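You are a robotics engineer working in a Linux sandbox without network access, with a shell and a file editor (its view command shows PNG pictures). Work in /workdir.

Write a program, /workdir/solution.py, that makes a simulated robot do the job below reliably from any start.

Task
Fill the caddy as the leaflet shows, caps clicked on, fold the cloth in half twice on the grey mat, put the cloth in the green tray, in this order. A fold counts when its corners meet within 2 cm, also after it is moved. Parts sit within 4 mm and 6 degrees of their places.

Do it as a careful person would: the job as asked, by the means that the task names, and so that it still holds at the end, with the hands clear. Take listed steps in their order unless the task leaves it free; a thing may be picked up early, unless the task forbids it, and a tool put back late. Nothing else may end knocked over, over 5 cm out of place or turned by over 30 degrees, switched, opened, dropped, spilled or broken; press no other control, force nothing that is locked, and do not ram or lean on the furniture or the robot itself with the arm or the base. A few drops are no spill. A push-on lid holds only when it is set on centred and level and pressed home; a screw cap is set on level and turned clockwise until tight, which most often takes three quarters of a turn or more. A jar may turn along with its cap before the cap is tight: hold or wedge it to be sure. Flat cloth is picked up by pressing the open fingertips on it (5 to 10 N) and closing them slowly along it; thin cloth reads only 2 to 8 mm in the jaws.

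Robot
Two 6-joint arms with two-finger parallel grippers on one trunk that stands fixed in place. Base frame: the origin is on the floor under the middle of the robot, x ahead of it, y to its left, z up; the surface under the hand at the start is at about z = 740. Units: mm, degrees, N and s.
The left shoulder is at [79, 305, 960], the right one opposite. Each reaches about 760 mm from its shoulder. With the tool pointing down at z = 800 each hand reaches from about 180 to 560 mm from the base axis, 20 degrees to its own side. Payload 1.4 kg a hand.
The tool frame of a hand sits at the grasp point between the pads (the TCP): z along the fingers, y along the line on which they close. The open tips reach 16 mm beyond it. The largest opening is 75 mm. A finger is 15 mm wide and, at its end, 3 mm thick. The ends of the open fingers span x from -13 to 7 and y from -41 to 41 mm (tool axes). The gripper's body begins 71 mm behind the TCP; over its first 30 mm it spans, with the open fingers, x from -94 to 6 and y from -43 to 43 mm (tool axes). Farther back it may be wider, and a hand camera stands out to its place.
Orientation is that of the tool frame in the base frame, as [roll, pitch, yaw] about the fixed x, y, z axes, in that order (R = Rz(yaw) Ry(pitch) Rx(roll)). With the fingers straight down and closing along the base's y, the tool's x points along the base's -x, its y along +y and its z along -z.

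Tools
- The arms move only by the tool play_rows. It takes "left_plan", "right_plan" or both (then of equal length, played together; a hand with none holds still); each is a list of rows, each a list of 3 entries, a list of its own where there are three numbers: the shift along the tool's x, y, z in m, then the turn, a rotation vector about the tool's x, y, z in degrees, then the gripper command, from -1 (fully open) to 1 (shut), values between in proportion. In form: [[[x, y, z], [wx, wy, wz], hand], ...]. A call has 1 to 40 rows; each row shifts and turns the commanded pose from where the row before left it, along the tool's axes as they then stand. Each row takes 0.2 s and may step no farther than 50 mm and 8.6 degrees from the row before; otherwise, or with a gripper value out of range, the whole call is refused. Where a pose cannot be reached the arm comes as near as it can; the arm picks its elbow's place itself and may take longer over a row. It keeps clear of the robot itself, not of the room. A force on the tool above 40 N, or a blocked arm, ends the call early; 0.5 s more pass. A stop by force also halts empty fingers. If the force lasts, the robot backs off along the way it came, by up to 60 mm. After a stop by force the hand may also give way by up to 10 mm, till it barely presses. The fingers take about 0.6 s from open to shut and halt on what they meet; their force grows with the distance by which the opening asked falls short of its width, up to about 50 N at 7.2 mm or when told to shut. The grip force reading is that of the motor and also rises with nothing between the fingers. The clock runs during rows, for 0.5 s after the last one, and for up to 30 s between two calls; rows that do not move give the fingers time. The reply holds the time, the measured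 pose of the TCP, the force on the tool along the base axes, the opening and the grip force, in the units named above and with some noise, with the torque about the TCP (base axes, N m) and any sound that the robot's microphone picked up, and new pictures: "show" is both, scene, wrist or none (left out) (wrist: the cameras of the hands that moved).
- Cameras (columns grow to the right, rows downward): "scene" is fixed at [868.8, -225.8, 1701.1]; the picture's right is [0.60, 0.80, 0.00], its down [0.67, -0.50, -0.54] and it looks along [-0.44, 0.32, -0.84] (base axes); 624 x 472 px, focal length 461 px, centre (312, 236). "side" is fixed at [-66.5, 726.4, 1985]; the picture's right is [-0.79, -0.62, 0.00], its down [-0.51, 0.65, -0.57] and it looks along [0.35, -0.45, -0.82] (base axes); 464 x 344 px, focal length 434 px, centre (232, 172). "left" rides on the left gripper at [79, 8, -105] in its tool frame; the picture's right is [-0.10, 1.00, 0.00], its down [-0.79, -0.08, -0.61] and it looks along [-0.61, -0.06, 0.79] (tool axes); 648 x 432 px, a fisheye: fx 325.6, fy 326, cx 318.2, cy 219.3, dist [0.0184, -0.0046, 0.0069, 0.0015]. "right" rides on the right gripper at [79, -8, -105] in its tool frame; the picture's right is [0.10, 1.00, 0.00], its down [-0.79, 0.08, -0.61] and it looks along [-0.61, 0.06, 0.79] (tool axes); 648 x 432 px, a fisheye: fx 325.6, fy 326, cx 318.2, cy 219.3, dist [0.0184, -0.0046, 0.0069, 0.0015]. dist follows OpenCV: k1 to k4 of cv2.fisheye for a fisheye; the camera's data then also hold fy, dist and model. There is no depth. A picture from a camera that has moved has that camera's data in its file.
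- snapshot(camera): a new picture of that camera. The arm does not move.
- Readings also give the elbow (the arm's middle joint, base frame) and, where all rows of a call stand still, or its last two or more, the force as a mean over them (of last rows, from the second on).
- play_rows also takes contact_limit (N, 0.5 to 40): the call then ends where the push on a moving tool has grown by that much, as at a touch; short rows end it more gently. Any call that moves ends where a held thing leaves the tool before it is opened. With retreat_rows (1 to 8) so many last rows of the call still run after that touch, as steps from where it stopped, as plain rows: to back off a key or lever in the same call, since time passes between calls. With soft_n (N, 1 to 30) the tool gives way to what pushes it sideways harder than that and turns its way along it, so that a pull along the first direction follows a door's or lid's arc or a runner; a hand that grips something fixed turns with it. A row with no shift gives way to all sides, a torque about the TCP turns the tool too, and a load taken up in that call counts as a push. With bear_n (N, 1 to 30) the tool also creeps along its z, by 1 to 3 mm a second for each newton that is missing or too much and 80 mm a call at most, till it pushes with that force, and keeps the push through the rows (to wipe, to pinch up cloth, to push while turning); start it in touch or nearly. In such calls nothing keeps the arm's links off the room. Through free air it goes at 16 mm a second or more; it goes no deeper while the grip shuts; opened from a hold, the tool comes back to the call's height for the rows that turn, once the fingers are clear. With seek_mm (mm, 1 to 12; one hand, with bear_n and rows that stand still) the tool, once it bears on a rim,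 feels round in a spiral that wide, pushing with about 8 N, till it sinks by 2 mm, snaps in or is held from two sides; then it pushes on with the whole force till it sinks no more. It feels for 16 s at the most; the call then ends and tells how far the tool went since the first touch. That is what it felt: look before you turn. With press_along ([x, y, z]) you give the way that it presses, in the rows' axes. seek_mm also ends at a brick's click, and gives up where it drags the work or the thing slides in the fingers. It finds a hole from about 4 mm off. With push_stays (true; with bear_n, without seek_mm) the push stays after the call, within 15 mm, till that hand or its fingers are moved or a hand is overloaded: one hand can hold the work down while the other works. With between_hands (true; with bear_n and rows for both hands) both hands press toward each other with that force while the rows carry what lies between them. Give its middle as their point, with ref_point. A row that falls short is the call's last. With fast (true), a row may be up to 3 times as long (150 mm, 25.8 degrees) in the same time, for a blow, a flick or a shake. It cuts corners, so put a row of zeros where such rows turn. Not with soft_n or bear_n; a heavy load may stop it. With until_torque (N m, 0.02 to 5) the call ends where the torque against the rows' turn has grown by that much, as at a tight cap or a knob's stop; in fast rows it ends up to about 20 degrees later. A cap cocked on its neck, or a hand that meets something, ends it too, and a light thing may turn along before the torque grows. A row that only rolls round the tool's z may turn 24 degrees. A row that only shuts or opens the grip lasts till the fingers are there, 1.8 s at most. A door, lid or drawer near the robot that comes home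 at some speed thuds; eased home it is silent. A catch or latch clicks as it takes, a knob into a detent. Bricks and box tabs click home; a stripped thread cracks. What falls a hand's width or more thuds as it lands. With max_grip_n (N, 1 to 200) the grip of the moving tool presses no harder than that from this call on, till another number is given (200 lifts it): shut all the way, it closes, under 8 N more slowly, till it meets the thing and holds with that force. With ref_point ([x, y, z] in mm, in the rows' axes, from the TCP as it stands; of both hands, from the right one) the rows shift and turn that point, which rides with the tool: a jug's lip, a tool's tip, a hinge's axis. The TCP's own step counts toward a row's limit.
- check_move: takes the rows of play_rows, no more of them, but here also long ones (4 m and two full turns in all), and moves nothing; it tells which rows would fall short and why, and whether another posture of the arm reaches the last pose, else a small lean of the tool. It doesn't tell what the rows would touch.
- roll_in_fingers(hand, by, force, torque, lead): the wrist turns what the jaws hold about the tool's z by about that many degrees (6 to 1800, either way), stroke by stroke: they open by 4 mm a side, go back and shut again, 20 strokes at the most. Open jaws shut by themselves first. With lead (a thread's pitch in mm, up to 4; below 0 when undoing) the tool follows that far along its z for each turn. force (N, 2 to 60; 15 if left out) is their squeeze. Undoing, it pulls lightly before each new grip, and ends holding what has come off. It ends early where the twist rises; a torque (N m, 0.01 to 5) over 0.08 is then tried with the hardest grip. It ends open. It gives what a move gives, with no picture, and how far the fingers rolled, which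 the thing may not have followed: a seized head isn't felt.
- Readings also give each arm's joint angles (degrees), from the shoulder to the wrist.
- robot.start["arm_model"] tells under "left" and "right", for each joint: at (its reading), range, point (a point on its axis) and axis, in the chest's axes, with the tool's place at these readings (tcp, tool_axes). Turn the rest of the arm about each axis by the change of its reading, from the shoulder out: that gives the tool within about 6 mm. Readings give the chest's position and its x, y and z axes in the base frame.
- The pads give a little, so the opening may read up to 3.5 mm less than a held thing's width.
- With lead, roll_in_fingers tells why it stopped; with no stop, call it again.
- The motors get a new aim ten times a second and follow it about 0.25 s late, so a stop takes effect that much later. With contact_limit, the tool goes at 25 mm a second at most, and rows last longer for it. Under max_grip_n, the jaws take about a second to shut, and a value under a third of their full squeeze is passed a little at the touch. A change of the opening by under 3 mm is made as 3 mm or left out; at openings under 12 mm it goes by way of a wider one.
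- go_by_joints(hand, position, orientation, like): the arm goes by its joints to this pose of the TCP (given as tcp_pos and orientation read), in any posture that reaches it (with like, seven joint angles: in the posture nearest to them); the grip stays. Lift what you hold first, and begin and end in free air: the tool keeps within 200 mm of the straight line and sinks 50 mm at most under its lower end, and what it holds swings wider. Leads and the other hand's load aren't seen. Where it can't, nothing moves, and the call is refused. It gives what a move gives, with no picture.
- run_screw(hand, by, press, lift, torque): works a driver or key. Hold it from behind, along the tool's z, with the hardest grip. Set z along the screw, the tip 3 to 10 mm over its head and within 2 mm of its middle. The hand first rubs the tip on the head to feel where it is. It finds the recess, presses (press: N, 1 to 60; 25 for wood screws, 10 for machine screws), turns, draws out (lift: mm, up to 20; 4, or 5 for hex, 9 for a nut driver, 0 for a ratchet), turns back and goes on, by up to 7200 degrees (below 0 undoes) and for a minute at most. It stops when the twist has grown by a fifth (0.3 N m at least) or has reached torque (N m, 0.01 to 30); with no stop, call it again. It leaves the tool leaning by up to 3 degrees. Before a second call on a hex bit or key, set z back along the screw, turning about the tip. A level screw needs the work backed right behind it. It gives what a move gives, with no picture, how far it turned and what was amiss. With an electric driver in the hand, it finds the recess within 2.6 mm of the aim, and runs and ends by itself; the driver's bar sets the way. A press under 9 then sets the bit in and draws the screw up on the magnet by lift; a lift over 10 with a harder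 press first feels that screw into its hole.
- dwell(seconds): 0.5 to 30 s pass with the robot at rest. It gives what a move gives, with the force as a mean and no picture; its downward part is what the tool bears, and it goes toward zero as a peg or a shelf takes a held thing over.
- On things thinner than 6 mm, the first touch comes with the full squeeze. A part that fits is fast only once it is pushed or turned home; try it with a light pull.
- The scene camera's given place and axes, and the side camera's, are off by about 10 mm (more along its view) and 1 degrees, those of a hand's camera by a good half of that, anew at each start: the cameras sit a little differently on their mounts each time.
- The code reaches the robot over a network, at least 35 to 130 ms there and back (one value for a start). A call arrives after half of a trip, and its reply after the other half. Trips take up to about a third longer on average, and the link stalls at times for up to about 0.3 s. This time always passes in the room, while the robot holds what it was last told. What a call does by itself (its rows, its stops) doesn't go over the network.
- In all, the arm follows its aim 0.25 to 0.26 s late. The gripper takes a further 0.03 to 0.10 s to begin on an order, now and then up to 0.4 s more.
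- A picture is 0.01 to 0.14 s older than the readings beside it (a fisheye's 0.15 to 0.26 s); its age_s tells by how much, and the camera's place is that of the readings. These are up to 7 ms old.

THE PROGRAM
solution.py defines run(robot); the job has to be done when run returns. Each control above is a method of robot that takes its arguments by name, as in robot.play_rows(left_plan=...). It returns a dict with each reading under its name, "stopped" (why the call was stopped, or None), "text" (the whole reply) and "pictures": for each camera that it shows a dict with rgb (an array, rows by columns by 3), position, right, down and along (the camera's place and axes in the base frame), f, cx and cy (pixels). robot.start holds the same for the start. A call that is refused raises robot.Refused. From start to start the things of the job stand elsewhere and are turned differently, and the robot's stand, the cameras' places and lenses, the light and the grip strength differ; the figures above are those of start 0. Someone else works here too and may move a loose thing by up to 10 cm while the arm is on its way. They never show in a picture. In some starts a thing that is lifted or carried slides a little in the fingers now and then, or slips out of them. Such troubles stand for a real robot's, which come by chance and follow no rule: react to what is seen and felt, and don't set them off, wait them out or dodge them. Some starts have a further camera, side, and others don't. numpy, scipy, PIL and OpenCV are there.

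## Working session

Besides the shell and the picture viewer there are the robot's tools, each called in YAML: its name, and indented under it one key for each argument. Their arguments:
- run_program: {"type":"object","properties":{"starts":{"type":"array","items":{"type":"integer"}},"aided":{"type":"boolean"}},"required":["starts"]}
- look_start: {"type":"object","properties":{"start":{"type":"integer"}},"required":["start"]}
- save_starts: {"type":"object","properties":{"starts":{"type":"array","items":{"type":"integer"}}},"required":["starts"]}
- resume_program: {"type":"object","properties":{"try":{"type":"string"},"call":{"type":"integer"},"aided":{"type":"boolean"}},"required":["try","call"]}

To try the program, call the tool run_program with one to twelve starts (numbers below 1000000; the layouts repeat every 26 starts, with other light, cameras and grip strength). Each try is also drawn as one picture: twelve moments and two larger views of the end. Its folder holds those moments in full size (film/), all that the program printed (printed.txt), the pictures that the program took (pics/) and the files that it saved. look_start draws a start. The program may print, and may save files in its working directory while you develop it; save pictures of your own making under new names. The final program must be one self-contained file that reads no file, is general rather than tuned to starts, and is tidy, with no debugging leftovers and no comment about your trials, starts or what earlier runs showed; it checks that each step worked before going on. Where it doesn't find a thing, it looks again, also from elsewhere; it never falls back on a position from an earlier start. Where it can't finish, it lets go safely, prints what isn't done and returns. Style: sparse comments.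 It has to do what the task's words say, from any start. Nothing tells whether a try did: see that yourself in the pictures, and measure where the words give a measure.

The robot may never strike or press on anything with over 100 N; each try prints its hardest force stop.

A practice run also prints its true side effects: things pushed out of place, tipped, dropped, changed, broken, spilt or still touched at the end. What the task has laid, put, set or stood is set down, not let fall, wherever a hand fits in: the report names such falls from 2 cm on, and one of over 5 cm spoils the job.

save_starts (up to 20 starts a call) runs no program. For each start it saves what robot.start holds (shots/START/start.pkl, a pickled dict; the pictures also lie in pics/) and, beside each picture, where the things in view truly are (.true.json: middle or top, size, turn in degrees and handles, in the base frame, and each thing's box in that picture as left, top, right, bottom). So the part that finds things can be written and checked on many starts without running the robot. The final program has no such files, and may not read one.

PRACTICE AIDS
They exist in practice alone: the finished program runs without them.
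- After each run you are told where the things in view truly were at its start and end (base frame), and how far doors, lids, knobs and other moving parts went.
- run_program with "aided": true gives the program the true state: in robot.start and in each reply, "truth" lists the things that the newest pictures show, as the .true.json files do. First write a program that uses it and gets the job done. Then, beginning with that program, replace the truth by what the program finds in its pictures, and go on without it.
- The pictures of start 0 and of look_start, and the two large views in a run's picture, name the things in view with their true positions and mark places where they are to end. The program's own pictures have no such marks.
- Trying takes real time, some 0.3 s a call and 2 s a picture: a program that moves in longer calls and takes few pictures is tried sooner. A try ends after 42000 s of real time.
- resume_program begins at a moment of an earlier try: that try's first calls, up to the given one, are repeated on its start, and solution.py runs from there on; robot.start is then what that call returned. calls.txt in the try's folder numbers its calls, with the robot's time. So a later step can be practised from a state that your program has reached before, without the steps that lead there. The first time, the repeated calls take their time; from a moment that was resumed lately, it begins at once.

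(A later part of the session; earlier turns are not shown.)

```bash
cd /workdir && cat src/m_cloth.py
```

```text
SIDE = 308.
HAND = {'left': 1, 'right': -1}
PEEL = [(-203, 35, 100, 45), (-170, 65, 105, 35), (-125, 75, 95, 5), (-70, 55, 80, -35), (-40, 25, 72, -45), (-15, 10, 40, -45)]
TWO_PLIES = 1.85
WALL = Pose([-99.5, 0, 14])


class Folder(Pincher):
    """Folds the cloth and puts it into the tray."""

    def near_corners(self):
        """The left and the right corner of the edge that faces the robot."""
        views, (x, y, _) = [], self.mat.p
        for arm in self.arms * 3:
            views += self.tour(arm, self.on_mat(-80, 60 * HAND[arm.side]), 4)
            with suppress(Stuck):
                outline, cut = cloth_outline(views, Map(x - 260, x + 300, y - 320, y + 320, 2), MAT + 2)
                corners = corners_of(outline)
                left, right = map(level, np.roll(corners, -np.argmax(corners @ [-1, 1]), 0)[:2])
                if not cut.any() and abs(norm(left - right) - SIDE) < 25:
                    self.park(arm)
                    return {self.left: left, self.right: right}
        raise Stuck('the cloth was not found lying open')

    def draw_in(self, corners):
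        """Slides the cloth till its left corner lies clear of the mat's rim and within easy reach; tells whether it had to."""
        corner, left = corners[self.left], unit(corners[self.left] - corners[self.right])
        x, y, _ = (self.mat.inv() * Pose(corner)).p
        beyond = norm((corner - SHOULDER['left'])[:2]) - 505
        shift = self.on_mat(max(x, K('inx', -155)), max(y, min(y + beyond, 165))) - corner
        if norm(shift) < 20:
            return False
        spot = corner + K('iny', 130) * np.cross(left, UP) - 35 * left + THICK[1] * UP
        arm = min(self.arms, key=lambda arm: norm(spot - SHOULDER[arm.side]))
        self.pat(arm, spot, heading(0), K('inf', 3.5), shift)
        self.tell('drawn%.0f,%.0f' % tuple(shift[:2]), None, self.look(arm))  # dev
        self.park(arm)
        return True

    def holding(self, arm, spot, way, pitch=0., also=(), lean=0.):
        """The pose that brings the held cloth to a spot."""
        pose = lambda shifts: self.posture(arm, spot, way, arm.facing, range(-60, 61, 3), pitch, 10, shifts, range(-40, 41, 10), False, lean=lean)
        with suppress(Stuck):
            return pose(also)
        return pose(())

    def pick(self, arm, corner, edges, depth, layers, facings):
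        """Looks at a corner, whose edges face two ways, and scoops it up; returns its place and whether it is held."""
        def place():
            options = []
            for twist, facing in product(range(-40, 41, 8), facings):
                with suppress(Stuck):
                    way = rot(2, twist) @ -unit(sum(edges))
                    tool, width = self.astride(arm, corner, way, facing, depth, layers)
                    options.append((slant(tool) ** 2 + .7 * (layers * twist) ** 2 + 500 * (facing != facings[0]), facing, tool, way, width))
            if not options:
                raise Stuck('the cloth is out of reach')
            _, arm.facing, *stance = min(options, key=lambda option: option[0])
            return stance

        for aside in (0, 30, 0, -30, 0):
            tool, _, width = place()
            with suppress(Stuck):
                self.hover(arm, tool.shifted(abs(aside) * UP - aside * level(tool.R[:, 0], 0)), width)
            view = self.look(arm)
            seen = cloth_corner([view], corner, *edges, self.ground(corner) + 2 * layers - 1, 60)
            self.tell('end ' + arm.side, seen, view)  # dev
            if seen is not None:
                miss = seen - corner
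                corner = seen if layers == 1 else corner + miss * min(.4, 4 / max(norm(miss), 1))
                if not aside and (layers > 1 or norm(miss) < 15):
                    break
        facings = [arm.facing]
        tool, way, width = place()
        if jaw(width) != arm.grip:
            self.grip(arm, width)
        return corner, way, self.scoop(arm, tool, way, layers)

    def unroll(self, hinges, layers):
        """Sets the held pleats down, each at a spot and facing a way; the front finger lets go, and the rear one combs and presses them flat."""
        low, wide = 4 + 3 * layers, 42
        tools = {arm: self.holding(arm, spot + low * UP, way, also=[(norm(self.insets[arm]) + 6 + 4 * layers) * way], lean=K('lean', 6)) for arm, (spot, way) in hinges.items()}
        rears = {arm: TIP - [0, np.copysign(wide / 2, tools[arm].R[:, 1] @ way), 0] for arm, (_, way) in hinges.items()}

        def poses(short, *ups):
            return {arm: [(tools[arm] * Pose(TIP - rears[arm])).shifted(max(norm(self.insets[arm]) - short, 0) * way + up * UP) for up in ups]
                    for arm, (_, way) in hinges.items()}

        persist(self.carry, {arm: [tool] for arm, tool in tools.items()}, free=False)
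        for arm, tool in tools.items():
            persist(self.settle, arm, (tool * Pose(TIP)).p, TIP, 1.5, 2)
        self.tell('laid%.0f' % slant(tool)); self.rear('laid', hinges)  # dev
        comb = K('comb', 1) if layers > 1 else -2
        persist(self.play, {arm: [arm.order] for arm in hinges}, [jaw(13)])
        persist(self.carry, poses(np.inf, comb, comb), 6, wide)
        for arm, (tool,) in poses(np.inf, comb).items():
            self.settle(arm, (tool * Pose(rears[arm])).p, rears[arm], 1.5, 1)
        self.rear('open', hinges)  # dev
        for short in K('combs', (12,)) if layers > 1 else K('comb1', (19, 12)):
            self.carry(poses(short, comb, comb, 1 - low), 5, free=False)
            self.play({arm: np.linspace(arm.order, self.bearing_on(arm, -K('iron', 1.5) * UP, rears[arm]), 4)[1:] for arm in hinges})
            self.rear('iron', hinges)  # dev
            self.carry(poses(short, 3, 3), 5, free=False)
        for arm in hinges:
            self.rise(arm)
        self.rear('up', hinges, layers > 1)  # dev

    def facings(self, arm, edge):
        """The ways round in which a hand may take its corner to lay it at an edge."""
        hand = arm.facing = HAND[arm.side]
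        with suppress(Stuck):
            if slant(self.holding(arm, (edge * Pose([0, hand * SIDE / 2, 7])).p, edge.R @ heading(45 * hand))) < 25:
                return -hand, hand
        return [-hand]

    def take_corners(self, corners, edge):
        """Each hand takes a near corner and they pull the edge between them taut."""
        axes = rot(2, bearing(corners[self.left] - corners[self.right]) - 90)
        (ahead, left, _), insets = axes.T, {}
        for more in (0, 2, 4, 6, 12, 20):
            for arm in [arm for arm in self.arms if arm not in insets]:
                hand = HAND[arm.side]
                corners[arm], _, held = self.pick(arm, corners[arm], (-ahead, hand * left), K('h', 30.5) - 1.5 * hand + more, 1, self.facings(arm, edge))
                if held:
                    insets[arm] = level(arm.grasp - corners[arm], 0) @ axes
                else:
                    self.rise(arm)
            if len(insets) == 2:
                down = {arm: arm.tool() for arm in self.arms}
                with suppress(Slipped):
                    self.carry({arm: [down[arm].shifted(30 * UP + HAND[arm.side] * left * shift) for shift in (0, 12)] for arm in self.arms}, free=False)
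                log('   insets', *[v[:2].round() for v in insets.values()], 'span %.0f' % ((self.tip(self.left) - self.tip(self.right)) @ left))  # dev
                insets = {arm: inset for arm, inset in insets.items() if arm.opening > HELD + .15}
                if len(insets) == 2:
                    self.insets, self.span = insets, norm(self.tip(self.left) - self.tip(self.right))
                    return
                self.carry({arm: [down[arm].shifted((3 if arm in insets else 30) * UP)] for arm in self.arms})
        raise Stuck('a corner of the cloth could not be picked up')

    def site(self):
        """Where the cloth's far edge is to lie, and the arm that then best reaches both its ends."""
        options = []
        for arm, x, y, yaw in product(self.arms, (15, 0, -15, -30), (-8, 7, 22), (0, -10, 10)):
            edge = self.mat * flat(x, y, 0, yaw)
            left, right = edge.carry(np.array([[0, SIDE / 2, 0], [0, -SIDE / 2, 0]]))
            tilt = lambda arm, spot, yaw, facing, *leans: slant(self.posture(arm, spot, edge.R @ heading(yaw), facing, *leans, width=60, twists=(-15, 0, 15)))
            cost = (x / 6) ** 4 + .3 * (y - 7) ** 2 + 2 * yaw ** 2 + 4 * max(445 - min(left[0], right[0]), 0) ** 2 + .7 * max(right[0] - 520, 0) ** 2
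            with suppress(Stuck):
                if all(cost < option[0] for option in options):
                    tilts = np.array([tilt(self.left, left + 20 * heading(60), 45, -1), 2.5 * tilt(arm, left, -135, 1, [0]), tilt(arm, right, -45, 1)])
                    options.append((cost + tilts @ tilts, edge, arm))
        return min(options, key=lambda option: option[0], default=(0, self.mat, self.left))[1:]

    def far_corners(self, corners, radius):
        """Corrects the far corners' places, a hidden one like the other; returns the pose of the edge between them."""
        left, misses = unit(corners[self.left] - corners[self.right]), {}
        for arm in self.arms:
            view = self.look(arm)
            seen = cloth_corner([view], corners[arm], np.cross(left, UP), HAND[arm.side] * left, MAT + 1, radius)
            self.tell('far ' + arm.side, seen, view)  # dev
            if seen is not None:
                misses[arm] = seen - corners[arm]
        for arm in self.arms:
            corners[arm] = corners[arm] + misses.get(arm, sum(misses.values()))
        log('  at', *(self.mat.inv().carry(np.array(list(corners.values())))[:, :2].round()))  # dev
        return Pose(sum(corners.values()) / 2, rot(2, bearing(corners[self.left] - corners[self.right]) - 90))

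    def stretched(self, edge, back, up, yaw):
        """Where each hand holds its corner, and the way it faces, so far back and up from where the held edge is to lie."""
        middle = sum(self.insets.values())[1] / 2 - K('bias', 4)
        return {arm: ((edge * Pose([-back - self.insets[arm][0], middle + HAND[arm.side] * self.span / 2, up])).p,
                      edge.R @ heading(HAND[arm.side] * yaw)) for arm in self.arms}

    def spread(self, edge, *vias):
        self.carry({arm: [self.holding(arm, *self.stretched(edge, *via)[arm]) for via in vias] for arm in self.arms}, 12, free=False)

    def fold_once(self):
        """Both hands take the near corners, draw the cloth to the near part of the mat and lay them on the far ones."""
        self.fixtures[0] = box(-2000, 2000, -2000, 2000, 0, TABLE + 22)
        goal, self.peeler = self.site()
        log('   site', (self.mat.inv() * goal).p[:2], round(bearing(goal.R[:, 0])), self.peeler.side)  # dev
        corners = self.near_corners()
        self.take_corners(self.near_corners() if self.draw_in(corners) else corners, goal)
        corners = {arm: (goal * Pose([40, HAND[arm.side] * SIDE / 2 - 8, 0])).p for arm in self.arms}
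        goal = goal * flat(-5, 6, 0, 5)
        self.spread(goal, (50, 235, 0))
        edge, held = self.far_corners(corners, 70), goal
        for _ in range(2):
            pull = goal.R @ -np.clip((goal.inv() * edge).p, [5, -30, 0], [70, 30, 0])
            held, corners = held.shifted(pull), {arm: corner + pull for arm, corner in corners.items()}
            self.spread(held, (50, 235, 0), (105, 165, 0))
            edge = self.far_corners(corners, 70)
            if (goal.inv() * edge).p[0] < 9:
                break
        self.spread(edge, (135, 130, 10), (65, 62, 32))
        edge = self.far_corners(corners, 40)
        self.spread(edge, (20, 22, 45))
        self.unroll(self.stretched(edge, K('short', 4), 0, 45), 1)
        self.ends = corners
        self.tell('opened')  # dev
        ahead, left, _ = edge.R.T
        self.even_up(self.right, corners[self.right], (ahead, -left), 3, 6.5, 1, np.outer(left, left))
        top, _ = self.even_up(self.peeler, corners[self.left], (ahead, left), 11, K('close1', 8), 1)
        self.excess = np.clip(top + 11, 0, 8)

    def fold_again(self):
        """One hand peels the left end over: first toward the crease, which flips the end, then out to the right corners."""
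        arm, corner, target = self.peeler, self.ends[self.left], self.ends[self.right]
        across = unit(target - corner)
        ahead = np.cross(UP, across)
        self.park(self.other(arm))
        for depth in K('deep', (35.5, 38, 44, 50)):
            corner, way, held = self.pick(arm, corner, (ahead, -across), depth, 2, [1])
            down = arm.tool()
            self.tell('scooped')  # dev
            persist(self.carry, {arm: [down.shifted(22 * UP + 2 * way + 3 * across), self.holding(arm, level(arm.grasp + 17 * way + K('slack', 12) * across, MAT + 62), way)]}, 12)
            view = self.look(arm)
            self.tell('raised', None, view)  # dev
            if K('stop', 0): raise Stuck('stop')  # dev
            if held and (arm.opening > TWO_PLIES or depth > 46) and not self.left_behind(view, corner + 25 * way, way):
                break
            persist(self.carry, {arm: [down.shifted(22 * UP + 9 * way), down.shifted(2 * UP + 6 * way)]}, 8, free=False)
            persist(self.carry, {arm: [down.shifted(4 * UP + way * (6 - depth / 2))]}, 5, depth)
            self.rise(arm)
            self.excess = min(self.excess + 4, 8)
        else:
            raise Stuck('the two left corners could not be picked up')
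        inset = self.insets[arm] = level(arm.grasp - corner, 0)
        out = unit(ahead + across)
        hinge = (inset @ ahead + K('hx', -2)) * ahead - (inset @ across - K('hy', 0)) * across
        hinge -= out * (self.excess + np.interp(slant(self.holding(arm, target + hinge + 10 * UP, out)), [5, 15, 45], K('hu', [6, 12, 26])))
        log('   inset %.0f %.0f excess %.0f' % (inset @ ahead, inset @ across, self.excess))  # dev
        peel = lambda vias: [self.holding(arm, target + hinge + on * across - back * ahead + up * UP, rot(2, -yaw) @ across) for on, back, up, yaw in vias]
        self.carry({arm: peel(PEEL[:4])}, 12)
        view = self.look(arm)
        seen = cloth_corner([view], target, ahead, across, MAT + 3, 25)
        self.tell('target', seen, view); log('   shifted', None if seen is None else (seen - target)[:2].round(), 'truly', (self.corners()[[2, 1]] - target)[:, :2].round().ravel())  # dev
        target = target if seen is None else seen
        self.carry({arm: peel(PEEL[4:])}, 12)
        self.unroll({arm: (target + hinge, out)}, 2)
        tips = self.even_up(self.right, target, (ahead, across), K('in2', -1) + self.excess / 2, K('close', 6), 3)
        self.stack = target + np.clip(np.mean(tips), -4, 0) * out, (ahead, across)

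    def even_up(self, arm, corner, edges, inset, leeway, below, ways=np.eye(3)):
        """Slides the top layer till its tip lies so far inside the corner of the layers below.

        Returns how far beyond that corner the top layer and the outermost one then reach."""
        out, tips = unit(sum(edges)), (-inset, 0)
        self.park(self.other(arm))
        with suppress(Stuck):
            for tries_left in range(K('slides', 1) + below, -1, -1):
                view = self.watch(arm, corner - 15 * out)
                outmost, top = cloth_corner([view], corner, *edges, corner[2] + 3), top_corner(view, corner, out, 14 + 6 * below)
                self.tell('above', None, view); C = self.corners(); lo, hi = (2, 3) if norm(C[0] - C[1]) < 150 else (3, 0) if norm(C[3] - corner) < 100 else (2, 1)  # dev
                uv = lambda p: None if p is None else (np.array([out, np.cross(UP, out)]) @ (p - C[lo])).round()  # dev
                log('    c%d%d' % (lo, hi), uv(corner), 'outmost', uv(outmost), 'top', uv(top), uv(C[hi])); top = level(C[hi], corner[2]) if K('truth', 0) else top  # dev
                outmost = corner if outmost is None else level(outmost, corner[2])
                if below == 1 and max(edges @ (outmost - corner)) > 3.5:
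                    top = outmost
                if top is None:
                    break
                tips = ([top, outmost] - corner) @ out
                spare = max(tips[1] - 6, 0) * (norm(outmost - top) > 8)
                shift = ways @ (corner + np.clip(tips[0], -inset - spare, -inset) * out - top)
                if norm(shift) < leeway or not tries_left:
                    break
                self.pat(arm, top - 28 * out + 4 * UP, out, K('fs', 1.), shift * min(1, 18 / norm(shift)))
        return tips

    def left_behind(self, view, corner, inward, share=.5):
        """Tells whether a picture still shows cloth where a corner lay."""
        spots = corner + np.concatenate([depth * rot(2, np.arange(-30, 31, 10)) @ unit(inward) for depth in (12, 15, 18)])
        log('   blue %.2f' % blueness(view, spots), view.sees(spots).sum())  # dev
        return blueness(view, spots) > share

    def tray_place(self):
        return flat(*self.tray.pose.p[:2], TABLE, (bearing(self.tray.pose.R[:, 0]) + 45) % 90 - 45)

    def tray_grip(self, place, goal):
        """The poses in which the right hand holds the tray's near wall before and after it has slid, and turned as far as may be."""
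        arm, options, shift = self.right, [], goal.p - place.p
        for facing in (1, -1):
            with suppress(Stuck):
                tool = self.posture(arm, (place * WALL).p, place.R[:, 0], facing, also=[40 * UP, 1.1 * shift, shift + 40 * UP], width=26, skip=[self.tray])
                for part in (1, .5, 0):
                    end = Pose(goal.p, rot(2, part * bearing(goal.R[:, 0] @ place.R)) @ place.R) * place.inv() * tool
                    options += [(slant(tool) - 60 * part - 5 * facing, tool, end)] * bool(arm.slack(arm.joints(end)) > 2)
        if not options:
            raise Stuck('the tray is out of reach')
        return min(options, key=lambda option: option[0])[1:]

    def shift_tray(self, goal):
        arm = self.right
        for attempt in range(5):
            self.park(self.left)
            place = self.tray_place()
            if norm(goal.p - place.p) < 22 + 2 * attempt and abs(bearing(goal.R[:, 0] @ place.R)) < 11 + 3 * attempt:
                return
            tool, end = self.tray_grip(place, goal)
            self.grip(arm, 26)
            self.travel(arm, arm.joints(tool * Pose(-35 * UP)))
            self.settle(arm, (tool * Pose(TIP - 30 * UP)).p, TIP, 2)
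            with suppress(Halted):
                self.glide(arm, tool, 10)
                self.grip(arm, 0, 6, max_grip_n=12)
                self.glide(arm, end, 8, False)
            self.tray.pose = (end * tool.inv() * self.tray.pose).shifted(level(self.tip(arm) - (end * Pose(TIP)).p, 0))
            self.grip(arm, 26)
            self.withdraw(arm, -40 * arm.tool().R[:, 2])
            self.find(self.tray)
            log('   tray tilt %.0f' % slant(tool), (self.tray_place().p - goal.p)[:2].round(), '%.0f -> %.0f (%.0f)' % tuple(bearing(p.R[:, 0]) for p in (place, self.tray_place(), goal)))  # dev
        raise Stuck('the tray could not be slid along')

    def dock(self, corner):
        """A place for the tray beside the mat, within reach and with its diagonal toward the pack."""
        y = self.on_mat(0, -322)[1]
        easy, utmost = SHOULDER['right'][0] + np.sqrt(np.square([490, 512]) - (y - SHOULDER['right'][1]) ** 2)
        x = np.clip(self.tray.pose.p[0], min(corner[0] + 70, easy), np.clip(corner[0] + 70, easy, utmost))
        return flat(x, y, TABLE, np.clip(.4 * (bearing([x, y] - corner[:2]) + 45), -14, 0))

    def trailing(self, spot, way, vias):
        """Poses, so far back and up from a spot, in which the right hand holds the corners along the slope of the pack behind them."""
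        return [self.holding(self.right, spot - back * way + up * UP, np.cross(UP, way), pitch=K('pitch', 27) + up * K('slope', .25)) for back, up in vias]

    def all_lifted(self, corner, edges):
        """The left camera looks under the lifted corners for one that has stayed."""
        out, stayed = unit(sum(edges)), False
        with suppress(Stuck):
            view = self.watch(self.left, corner, 130 * edges[0] - 310 * edges[1] + 250 * UP)
            self.tell('lifted', None, view)  # dev
            stayed = self.left_behind(view, corner - 3 * out, rot(2, -12) @ -out, .8)
        self.park(self.left)
        return not stayed

    def nip(self, corner, edges):
        """The right hand takes the very tips of the corners between its fingers, which twists them but leaves no crease."""
        arm, out = self.right, unit(sum(edges))
        arm.facing = -1
        grip = lambda spot, width: self.posture(arm, spot, np.cross(UP, out), -1, [0], K('pitch', 27), width, [40 * UP], (0, -8, 8, -16, 16))
        for depth, force in zip(K('d', (6, 9, 12, 16)), K('fn', (3.5, 6, 8, 8))):
            self.hover(arm, grip(corner - depth * out, 70), 70)
            view = self.look(arm)
            outmost = cloth_corner([view], corner, *edges, MAT + 5)
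            self.tell('stack', [corner] + [outmost] * (outmost is not None), view)  # dev
            outmost = corner if outmost is None else outmost
            spot = corner - depth * out
            width = np.clip(26 + 2.83 * max(edges @ (outmost - spot)), 50, 72)
            self.grip(arm, width)
            if self.straddle(arm, grip(spot, width), force) and (arm.opening > TWO_PLIES or depth > 8):
                self.tell('gripped')  # dev
                gripped, down, lift = arm.opening, arm.tool(), self.trailing(level(self.tip(arm)), out, K('lift', [(0, 20), (6, 45), (20, 70)]))
                with suppress(Slipped):
                    self.carry({arm: lift}, 8)
                    if arm.opening > HELD and (2.55 > arm.opening > gripped - .4 or self.all_lifted(corner, edges)):
                        return
                    self.carry({arm: lift[::-1] + [down.shifted(2 * UP)]}, 8, free=False)
            self.carry({arm: [arm.tool()] * 4}, 5, 45)
            self.rise(arm)
        raise Stuck('the corners of the pack could not be picked up')

    def tow(self):
        """Draws the pack low over the rim into the tray, so that the upper layers ride along, and lets go."""
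        arm, start, tray = self.right, level(self.tip(self.right), TABLE + 4), self.tray_place()
        way = tray.R @ heading(-45)
        skew = bearing(tray.p + 112 * way - start) - bearing(way)
        spot = level(tray.p + K('corner', 110) * rot(2, np.clip(skew / 4, -3, 3)) @ way, TABLE + 4)
        last, high = rot(2, -skew / 3) @ way, K('high', 75)
        first = spot - 105 * last - start
        log('   drape skew %.0f' % skew, 'tilt %.0f' % slant(self.trailing(spot, way, [(0, 7)])[0]))  # dev
        self.carry({arm: self.trailing(start, unit(first), [(-25, high), (20 - norm(first), high)])
                    + self.trailing(spot, last, [(85, high - 15), (30, 35)]) + self.trailing(spot, way, [(0, 7), (0, K('drop', -2))])}, 12, free=False)
        self.turned = rot(2, bearing(way) + skew / 4 + 45)  # dev
        self.tell('down')  # dev
        self.grip(arm, 28)
        spot = level(self.tip(arm), TABLE + 4)
        self.carry({arm: self.trailing(spot, way, [(0, 22), (0, 57)])})
        self.tell('freed')  # dev
        return spot, way

    def tips(self, corner, edges):
        """How high the corners stand, and how far the top one lies from the outermost; from two pictures."""
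        out = unit(sum(edges))
        views = [self.watch(self.right, corner, offset) for offset in (170 * (UP - out), 200 * UP)]
        aslant, above = [cloth_corner([view], corner + 20 * out, *edges, corner[2], 70) for view in views]
        self.tell('aslant', None, views[0])  # dev
        if above is None:
            raise Stuck('the corners were not seen')
        aslant, top = corner + 60 * out if aslant is None else aslant, top_corner(views[1], corner, out, 32)
        slopes = [(tip - view.pose.p) @ out / (view.pose.p - corner)[2] for tip, view in zip((aslant, above), views)]
        return (above - aslant) @ out / (slopes[1] - slopes[0]), 0 * UP if top is None else level(top - above, 0)

    def flatten(self, corner, out):
        """Smooths the corners if they stand up or have parted, and evens them up."""
        edges = rot(2, np.array([45, -45])) @ out
        height, lag = self.tips(corner, edges)
        log('    height %.0f lag %.0f %.0f' % (height, norm(lag), lag @ out), (self.corners()[[2, 1, 0, 3], 2] - corner[2]).round())  # dev
        if height > K('stand', 18):
            self.pat(self.right, corner - K('patat', 2) * out + 3 * UP, out, K('patf', 2.5))
            self.tell('patted')  # dev
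            height, lag = self.tips(corner, edges)
            log('    height %.0f lag %.0f %.0f' % (height, norm(lag), lag @ out), (self.corners()[[2, 1, 0, 3], 2] - corner[2]).round())  # dev
        if norm(lag) > 12:
            self.even_up(self.right, corner, edges, K('in3', 2), K('close3', 7), 3)

    def stow(self):
        """The right hand draws the tray within reach, tows the pack into it and slides it back."""
        corner, edges = self.stack
        self.find(self.tray)
        home = self.tray_place()
        self.shift_tray(self.dock(corner))
        self.nip(corner, edges)
        corner, out = self.tow()
        with suppress(Stuck):
            self.flatten(corner, out)
        self.shift_tray(home)
        if blueness(self.find(self.tray), self.tray.pose.carry(circle(0, 0, 8, 45))) < .8:
            raise Stuck('the cloth does not lie in the tray')
```

```bash
cd /workdir && cat > tmp/e.py <<'E'
from ed import *
f='src/l_pinch.py'
sub(f,"widths, tool = np.r_[np.linspace(arm.opening, 13, int(arm.opening / 5)), 0, 0, 0], arm.tool()","lead = K('lead', LEAD)[layers]\n        widths, tool = np.r_[np.linspace(arm.opening, 13, int(arm.opening / 5)), np.zeros(2 + lead)], arm.tool()")
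sub(f,"[arm.grip] + [jaw(width) for width in widths[1:-1]])\n        self.fingers(arm, way)  # dev\n        return self.clinch(arm)\n\n    def straddle","[arm.grip] * lead + [jaw(width) for width in widths[1:-lead]])\n        self.fingers(arm, way)  # dev\n        return self.clinch(arm)\n\n    def straddle")
sub(f,"PRESSED = {1: 2.3, 2: 1.4}","PRESSED = {1: 2.3, 2: 2.}\nLEAD = {1: 1, 2: 4}")
E
PYTHONPATH=. python3 tmp/e.py; ./var.sh none "[dict(n='l4')]" dbg cdbg cgo; cat t162.py | head -60; cat t180.py
```

```text
import sys,glob,re,numpy as np
def uv(p): return '%3d,%3d,%2d'%(round((p[0]-p[1])*.707),round((p[0]+p[1])*.707),p[2])
rows=[]
for r in sys.argv[1:]:
  for d in sorted(glob.glob(f'runs/{r}_start*')):
    s=int(d.split('start')[1].split('_')[0]); L=[re.sub(r' +',' ',l).strip() for l in open(d+'/out.txt',errors='ignore')]
    n=re.search(r"'n': '?(\w+)",' '.join(L[:3])); n=n[1] if n else ''
    P=lambda l:[np.array(p.split(','),float) for p in l.split('|')[1:4] if p.count(',')==2]
    i=[k for k,l in enumerate(L) if l.startswith('FOLD_ONCE')]
    if not i: continue
    f1=P(L[i[0]]); L=L[i[0]:]
    g=lambda t:[l for l in L if l.startswith(t)]
    if not g('FOLD_AGAIN') or 'SPREAD' not in g('FOLD_AGAIN')[0]: print('FAILED',d); continue
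    laid=g('laid')[0]; ab=g('above')[0]; f2=g('FOLD_AGAIN')[0]; end=[l for l in L if 'SPREAD' in l][-1]
    S=lambda l:'%2s/%2s'%re.search(r'SPREAD (\d+) xy (\d+)',l).groups()
    ra=g('raised'); pin=g('pinch')[len(ra)-1].split()
    a=P(ab); dc1=P(laid)[1]-f1[1]
    rows.append(((n,int(S(f2)[3:])),'V'+n+' %s.%-4d L%-2d %s%d t%-2s F1 %3d,%3d|%3d,%3d r%3d,%3d,%3d dc1 %3d,%3d up %s F2 %s %s E %s'%(r,s,s%26,pin[1][0],len(ra),laid.split()[0][4:],*f1[0][:2],*f1[1][:2],*P(ra[-1])[0],*dc1[:2],'|'.join(map(uv,a)),'|'.join(map(uv,P(f2))),S(f2),S(end))))
for r in sorted(rows): print(r[1])
import sys,glob,re,numpy as np
rows=[]
for r in sys.argv[1:]:
  for d in sorted(glob.glob(f'runs/{r}_start*')):
    try: L=[re.sub(r' +',' ',l).strip() for l in open(d+'/out.txt',errors='ignore')]
    except: continue
    s=int(d.split('start')[1].split('_')[0]); n=re.search(r"'n': '?(\w+)",' '.join(L[:3])); n=n[1] if n else ''
    P=lambda l:[np.array(p.split(','),float) for p in l.split('|')[1:4] if p.count(',')==2]
    k=[k for k,l in enumerate(L) if l.startswith('scooped')]
    if len(k)!=1: continue
    k=k[0]; e=[l for l in L[:k] if l.startswith('end ')][-1]; p=L[k-1].split(); ra=[l for l in L[k:] if l.startswith('raised')][0]
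    if len(P(e))<2: continue
    f2=[l for l in L[k:] if l.startswith('FOLD_AGAIN') and 'SPREAD' in l]; laid=[l for l in L[k:] if l.startswith('laid')]; end=[l for l in L if 'SPREAD' in l]
    S=lambda l:int(re.search(r'SPREAD (\d+) xy (\d+)',l)[2])
    w=lambda l:(P(l)[1]-P(e)[1])[:2]@[.707,.707]
    rows.append((w(ra),'%s %s.%-4d L%-2d %s%-2s z %4s %4s slid %4s w %s drag %3.0f %3.0f %3s r %3d,%3d,%3d F2 %s E %s'%(n,r,s,s%26,p[1][0],p[3],p[5],p[6],p[-3],p[-1],w(L[k]),w(ra),'%.0f'%w(laid[0]) if laid else '',*P(ra)[0],S(f2[0]) if f2 else '',S(end[-1]) if end else ''),S(f2[0]) if f2 else 99))
rows.sort()
for r in rows:
    if r[0]>4.5 or len(rows)<16: print(r[1])
lo=[r[2] for r in rows if r[0]<=4.5]; print(len(rows),'low-drag F2',sorted(lo))
```

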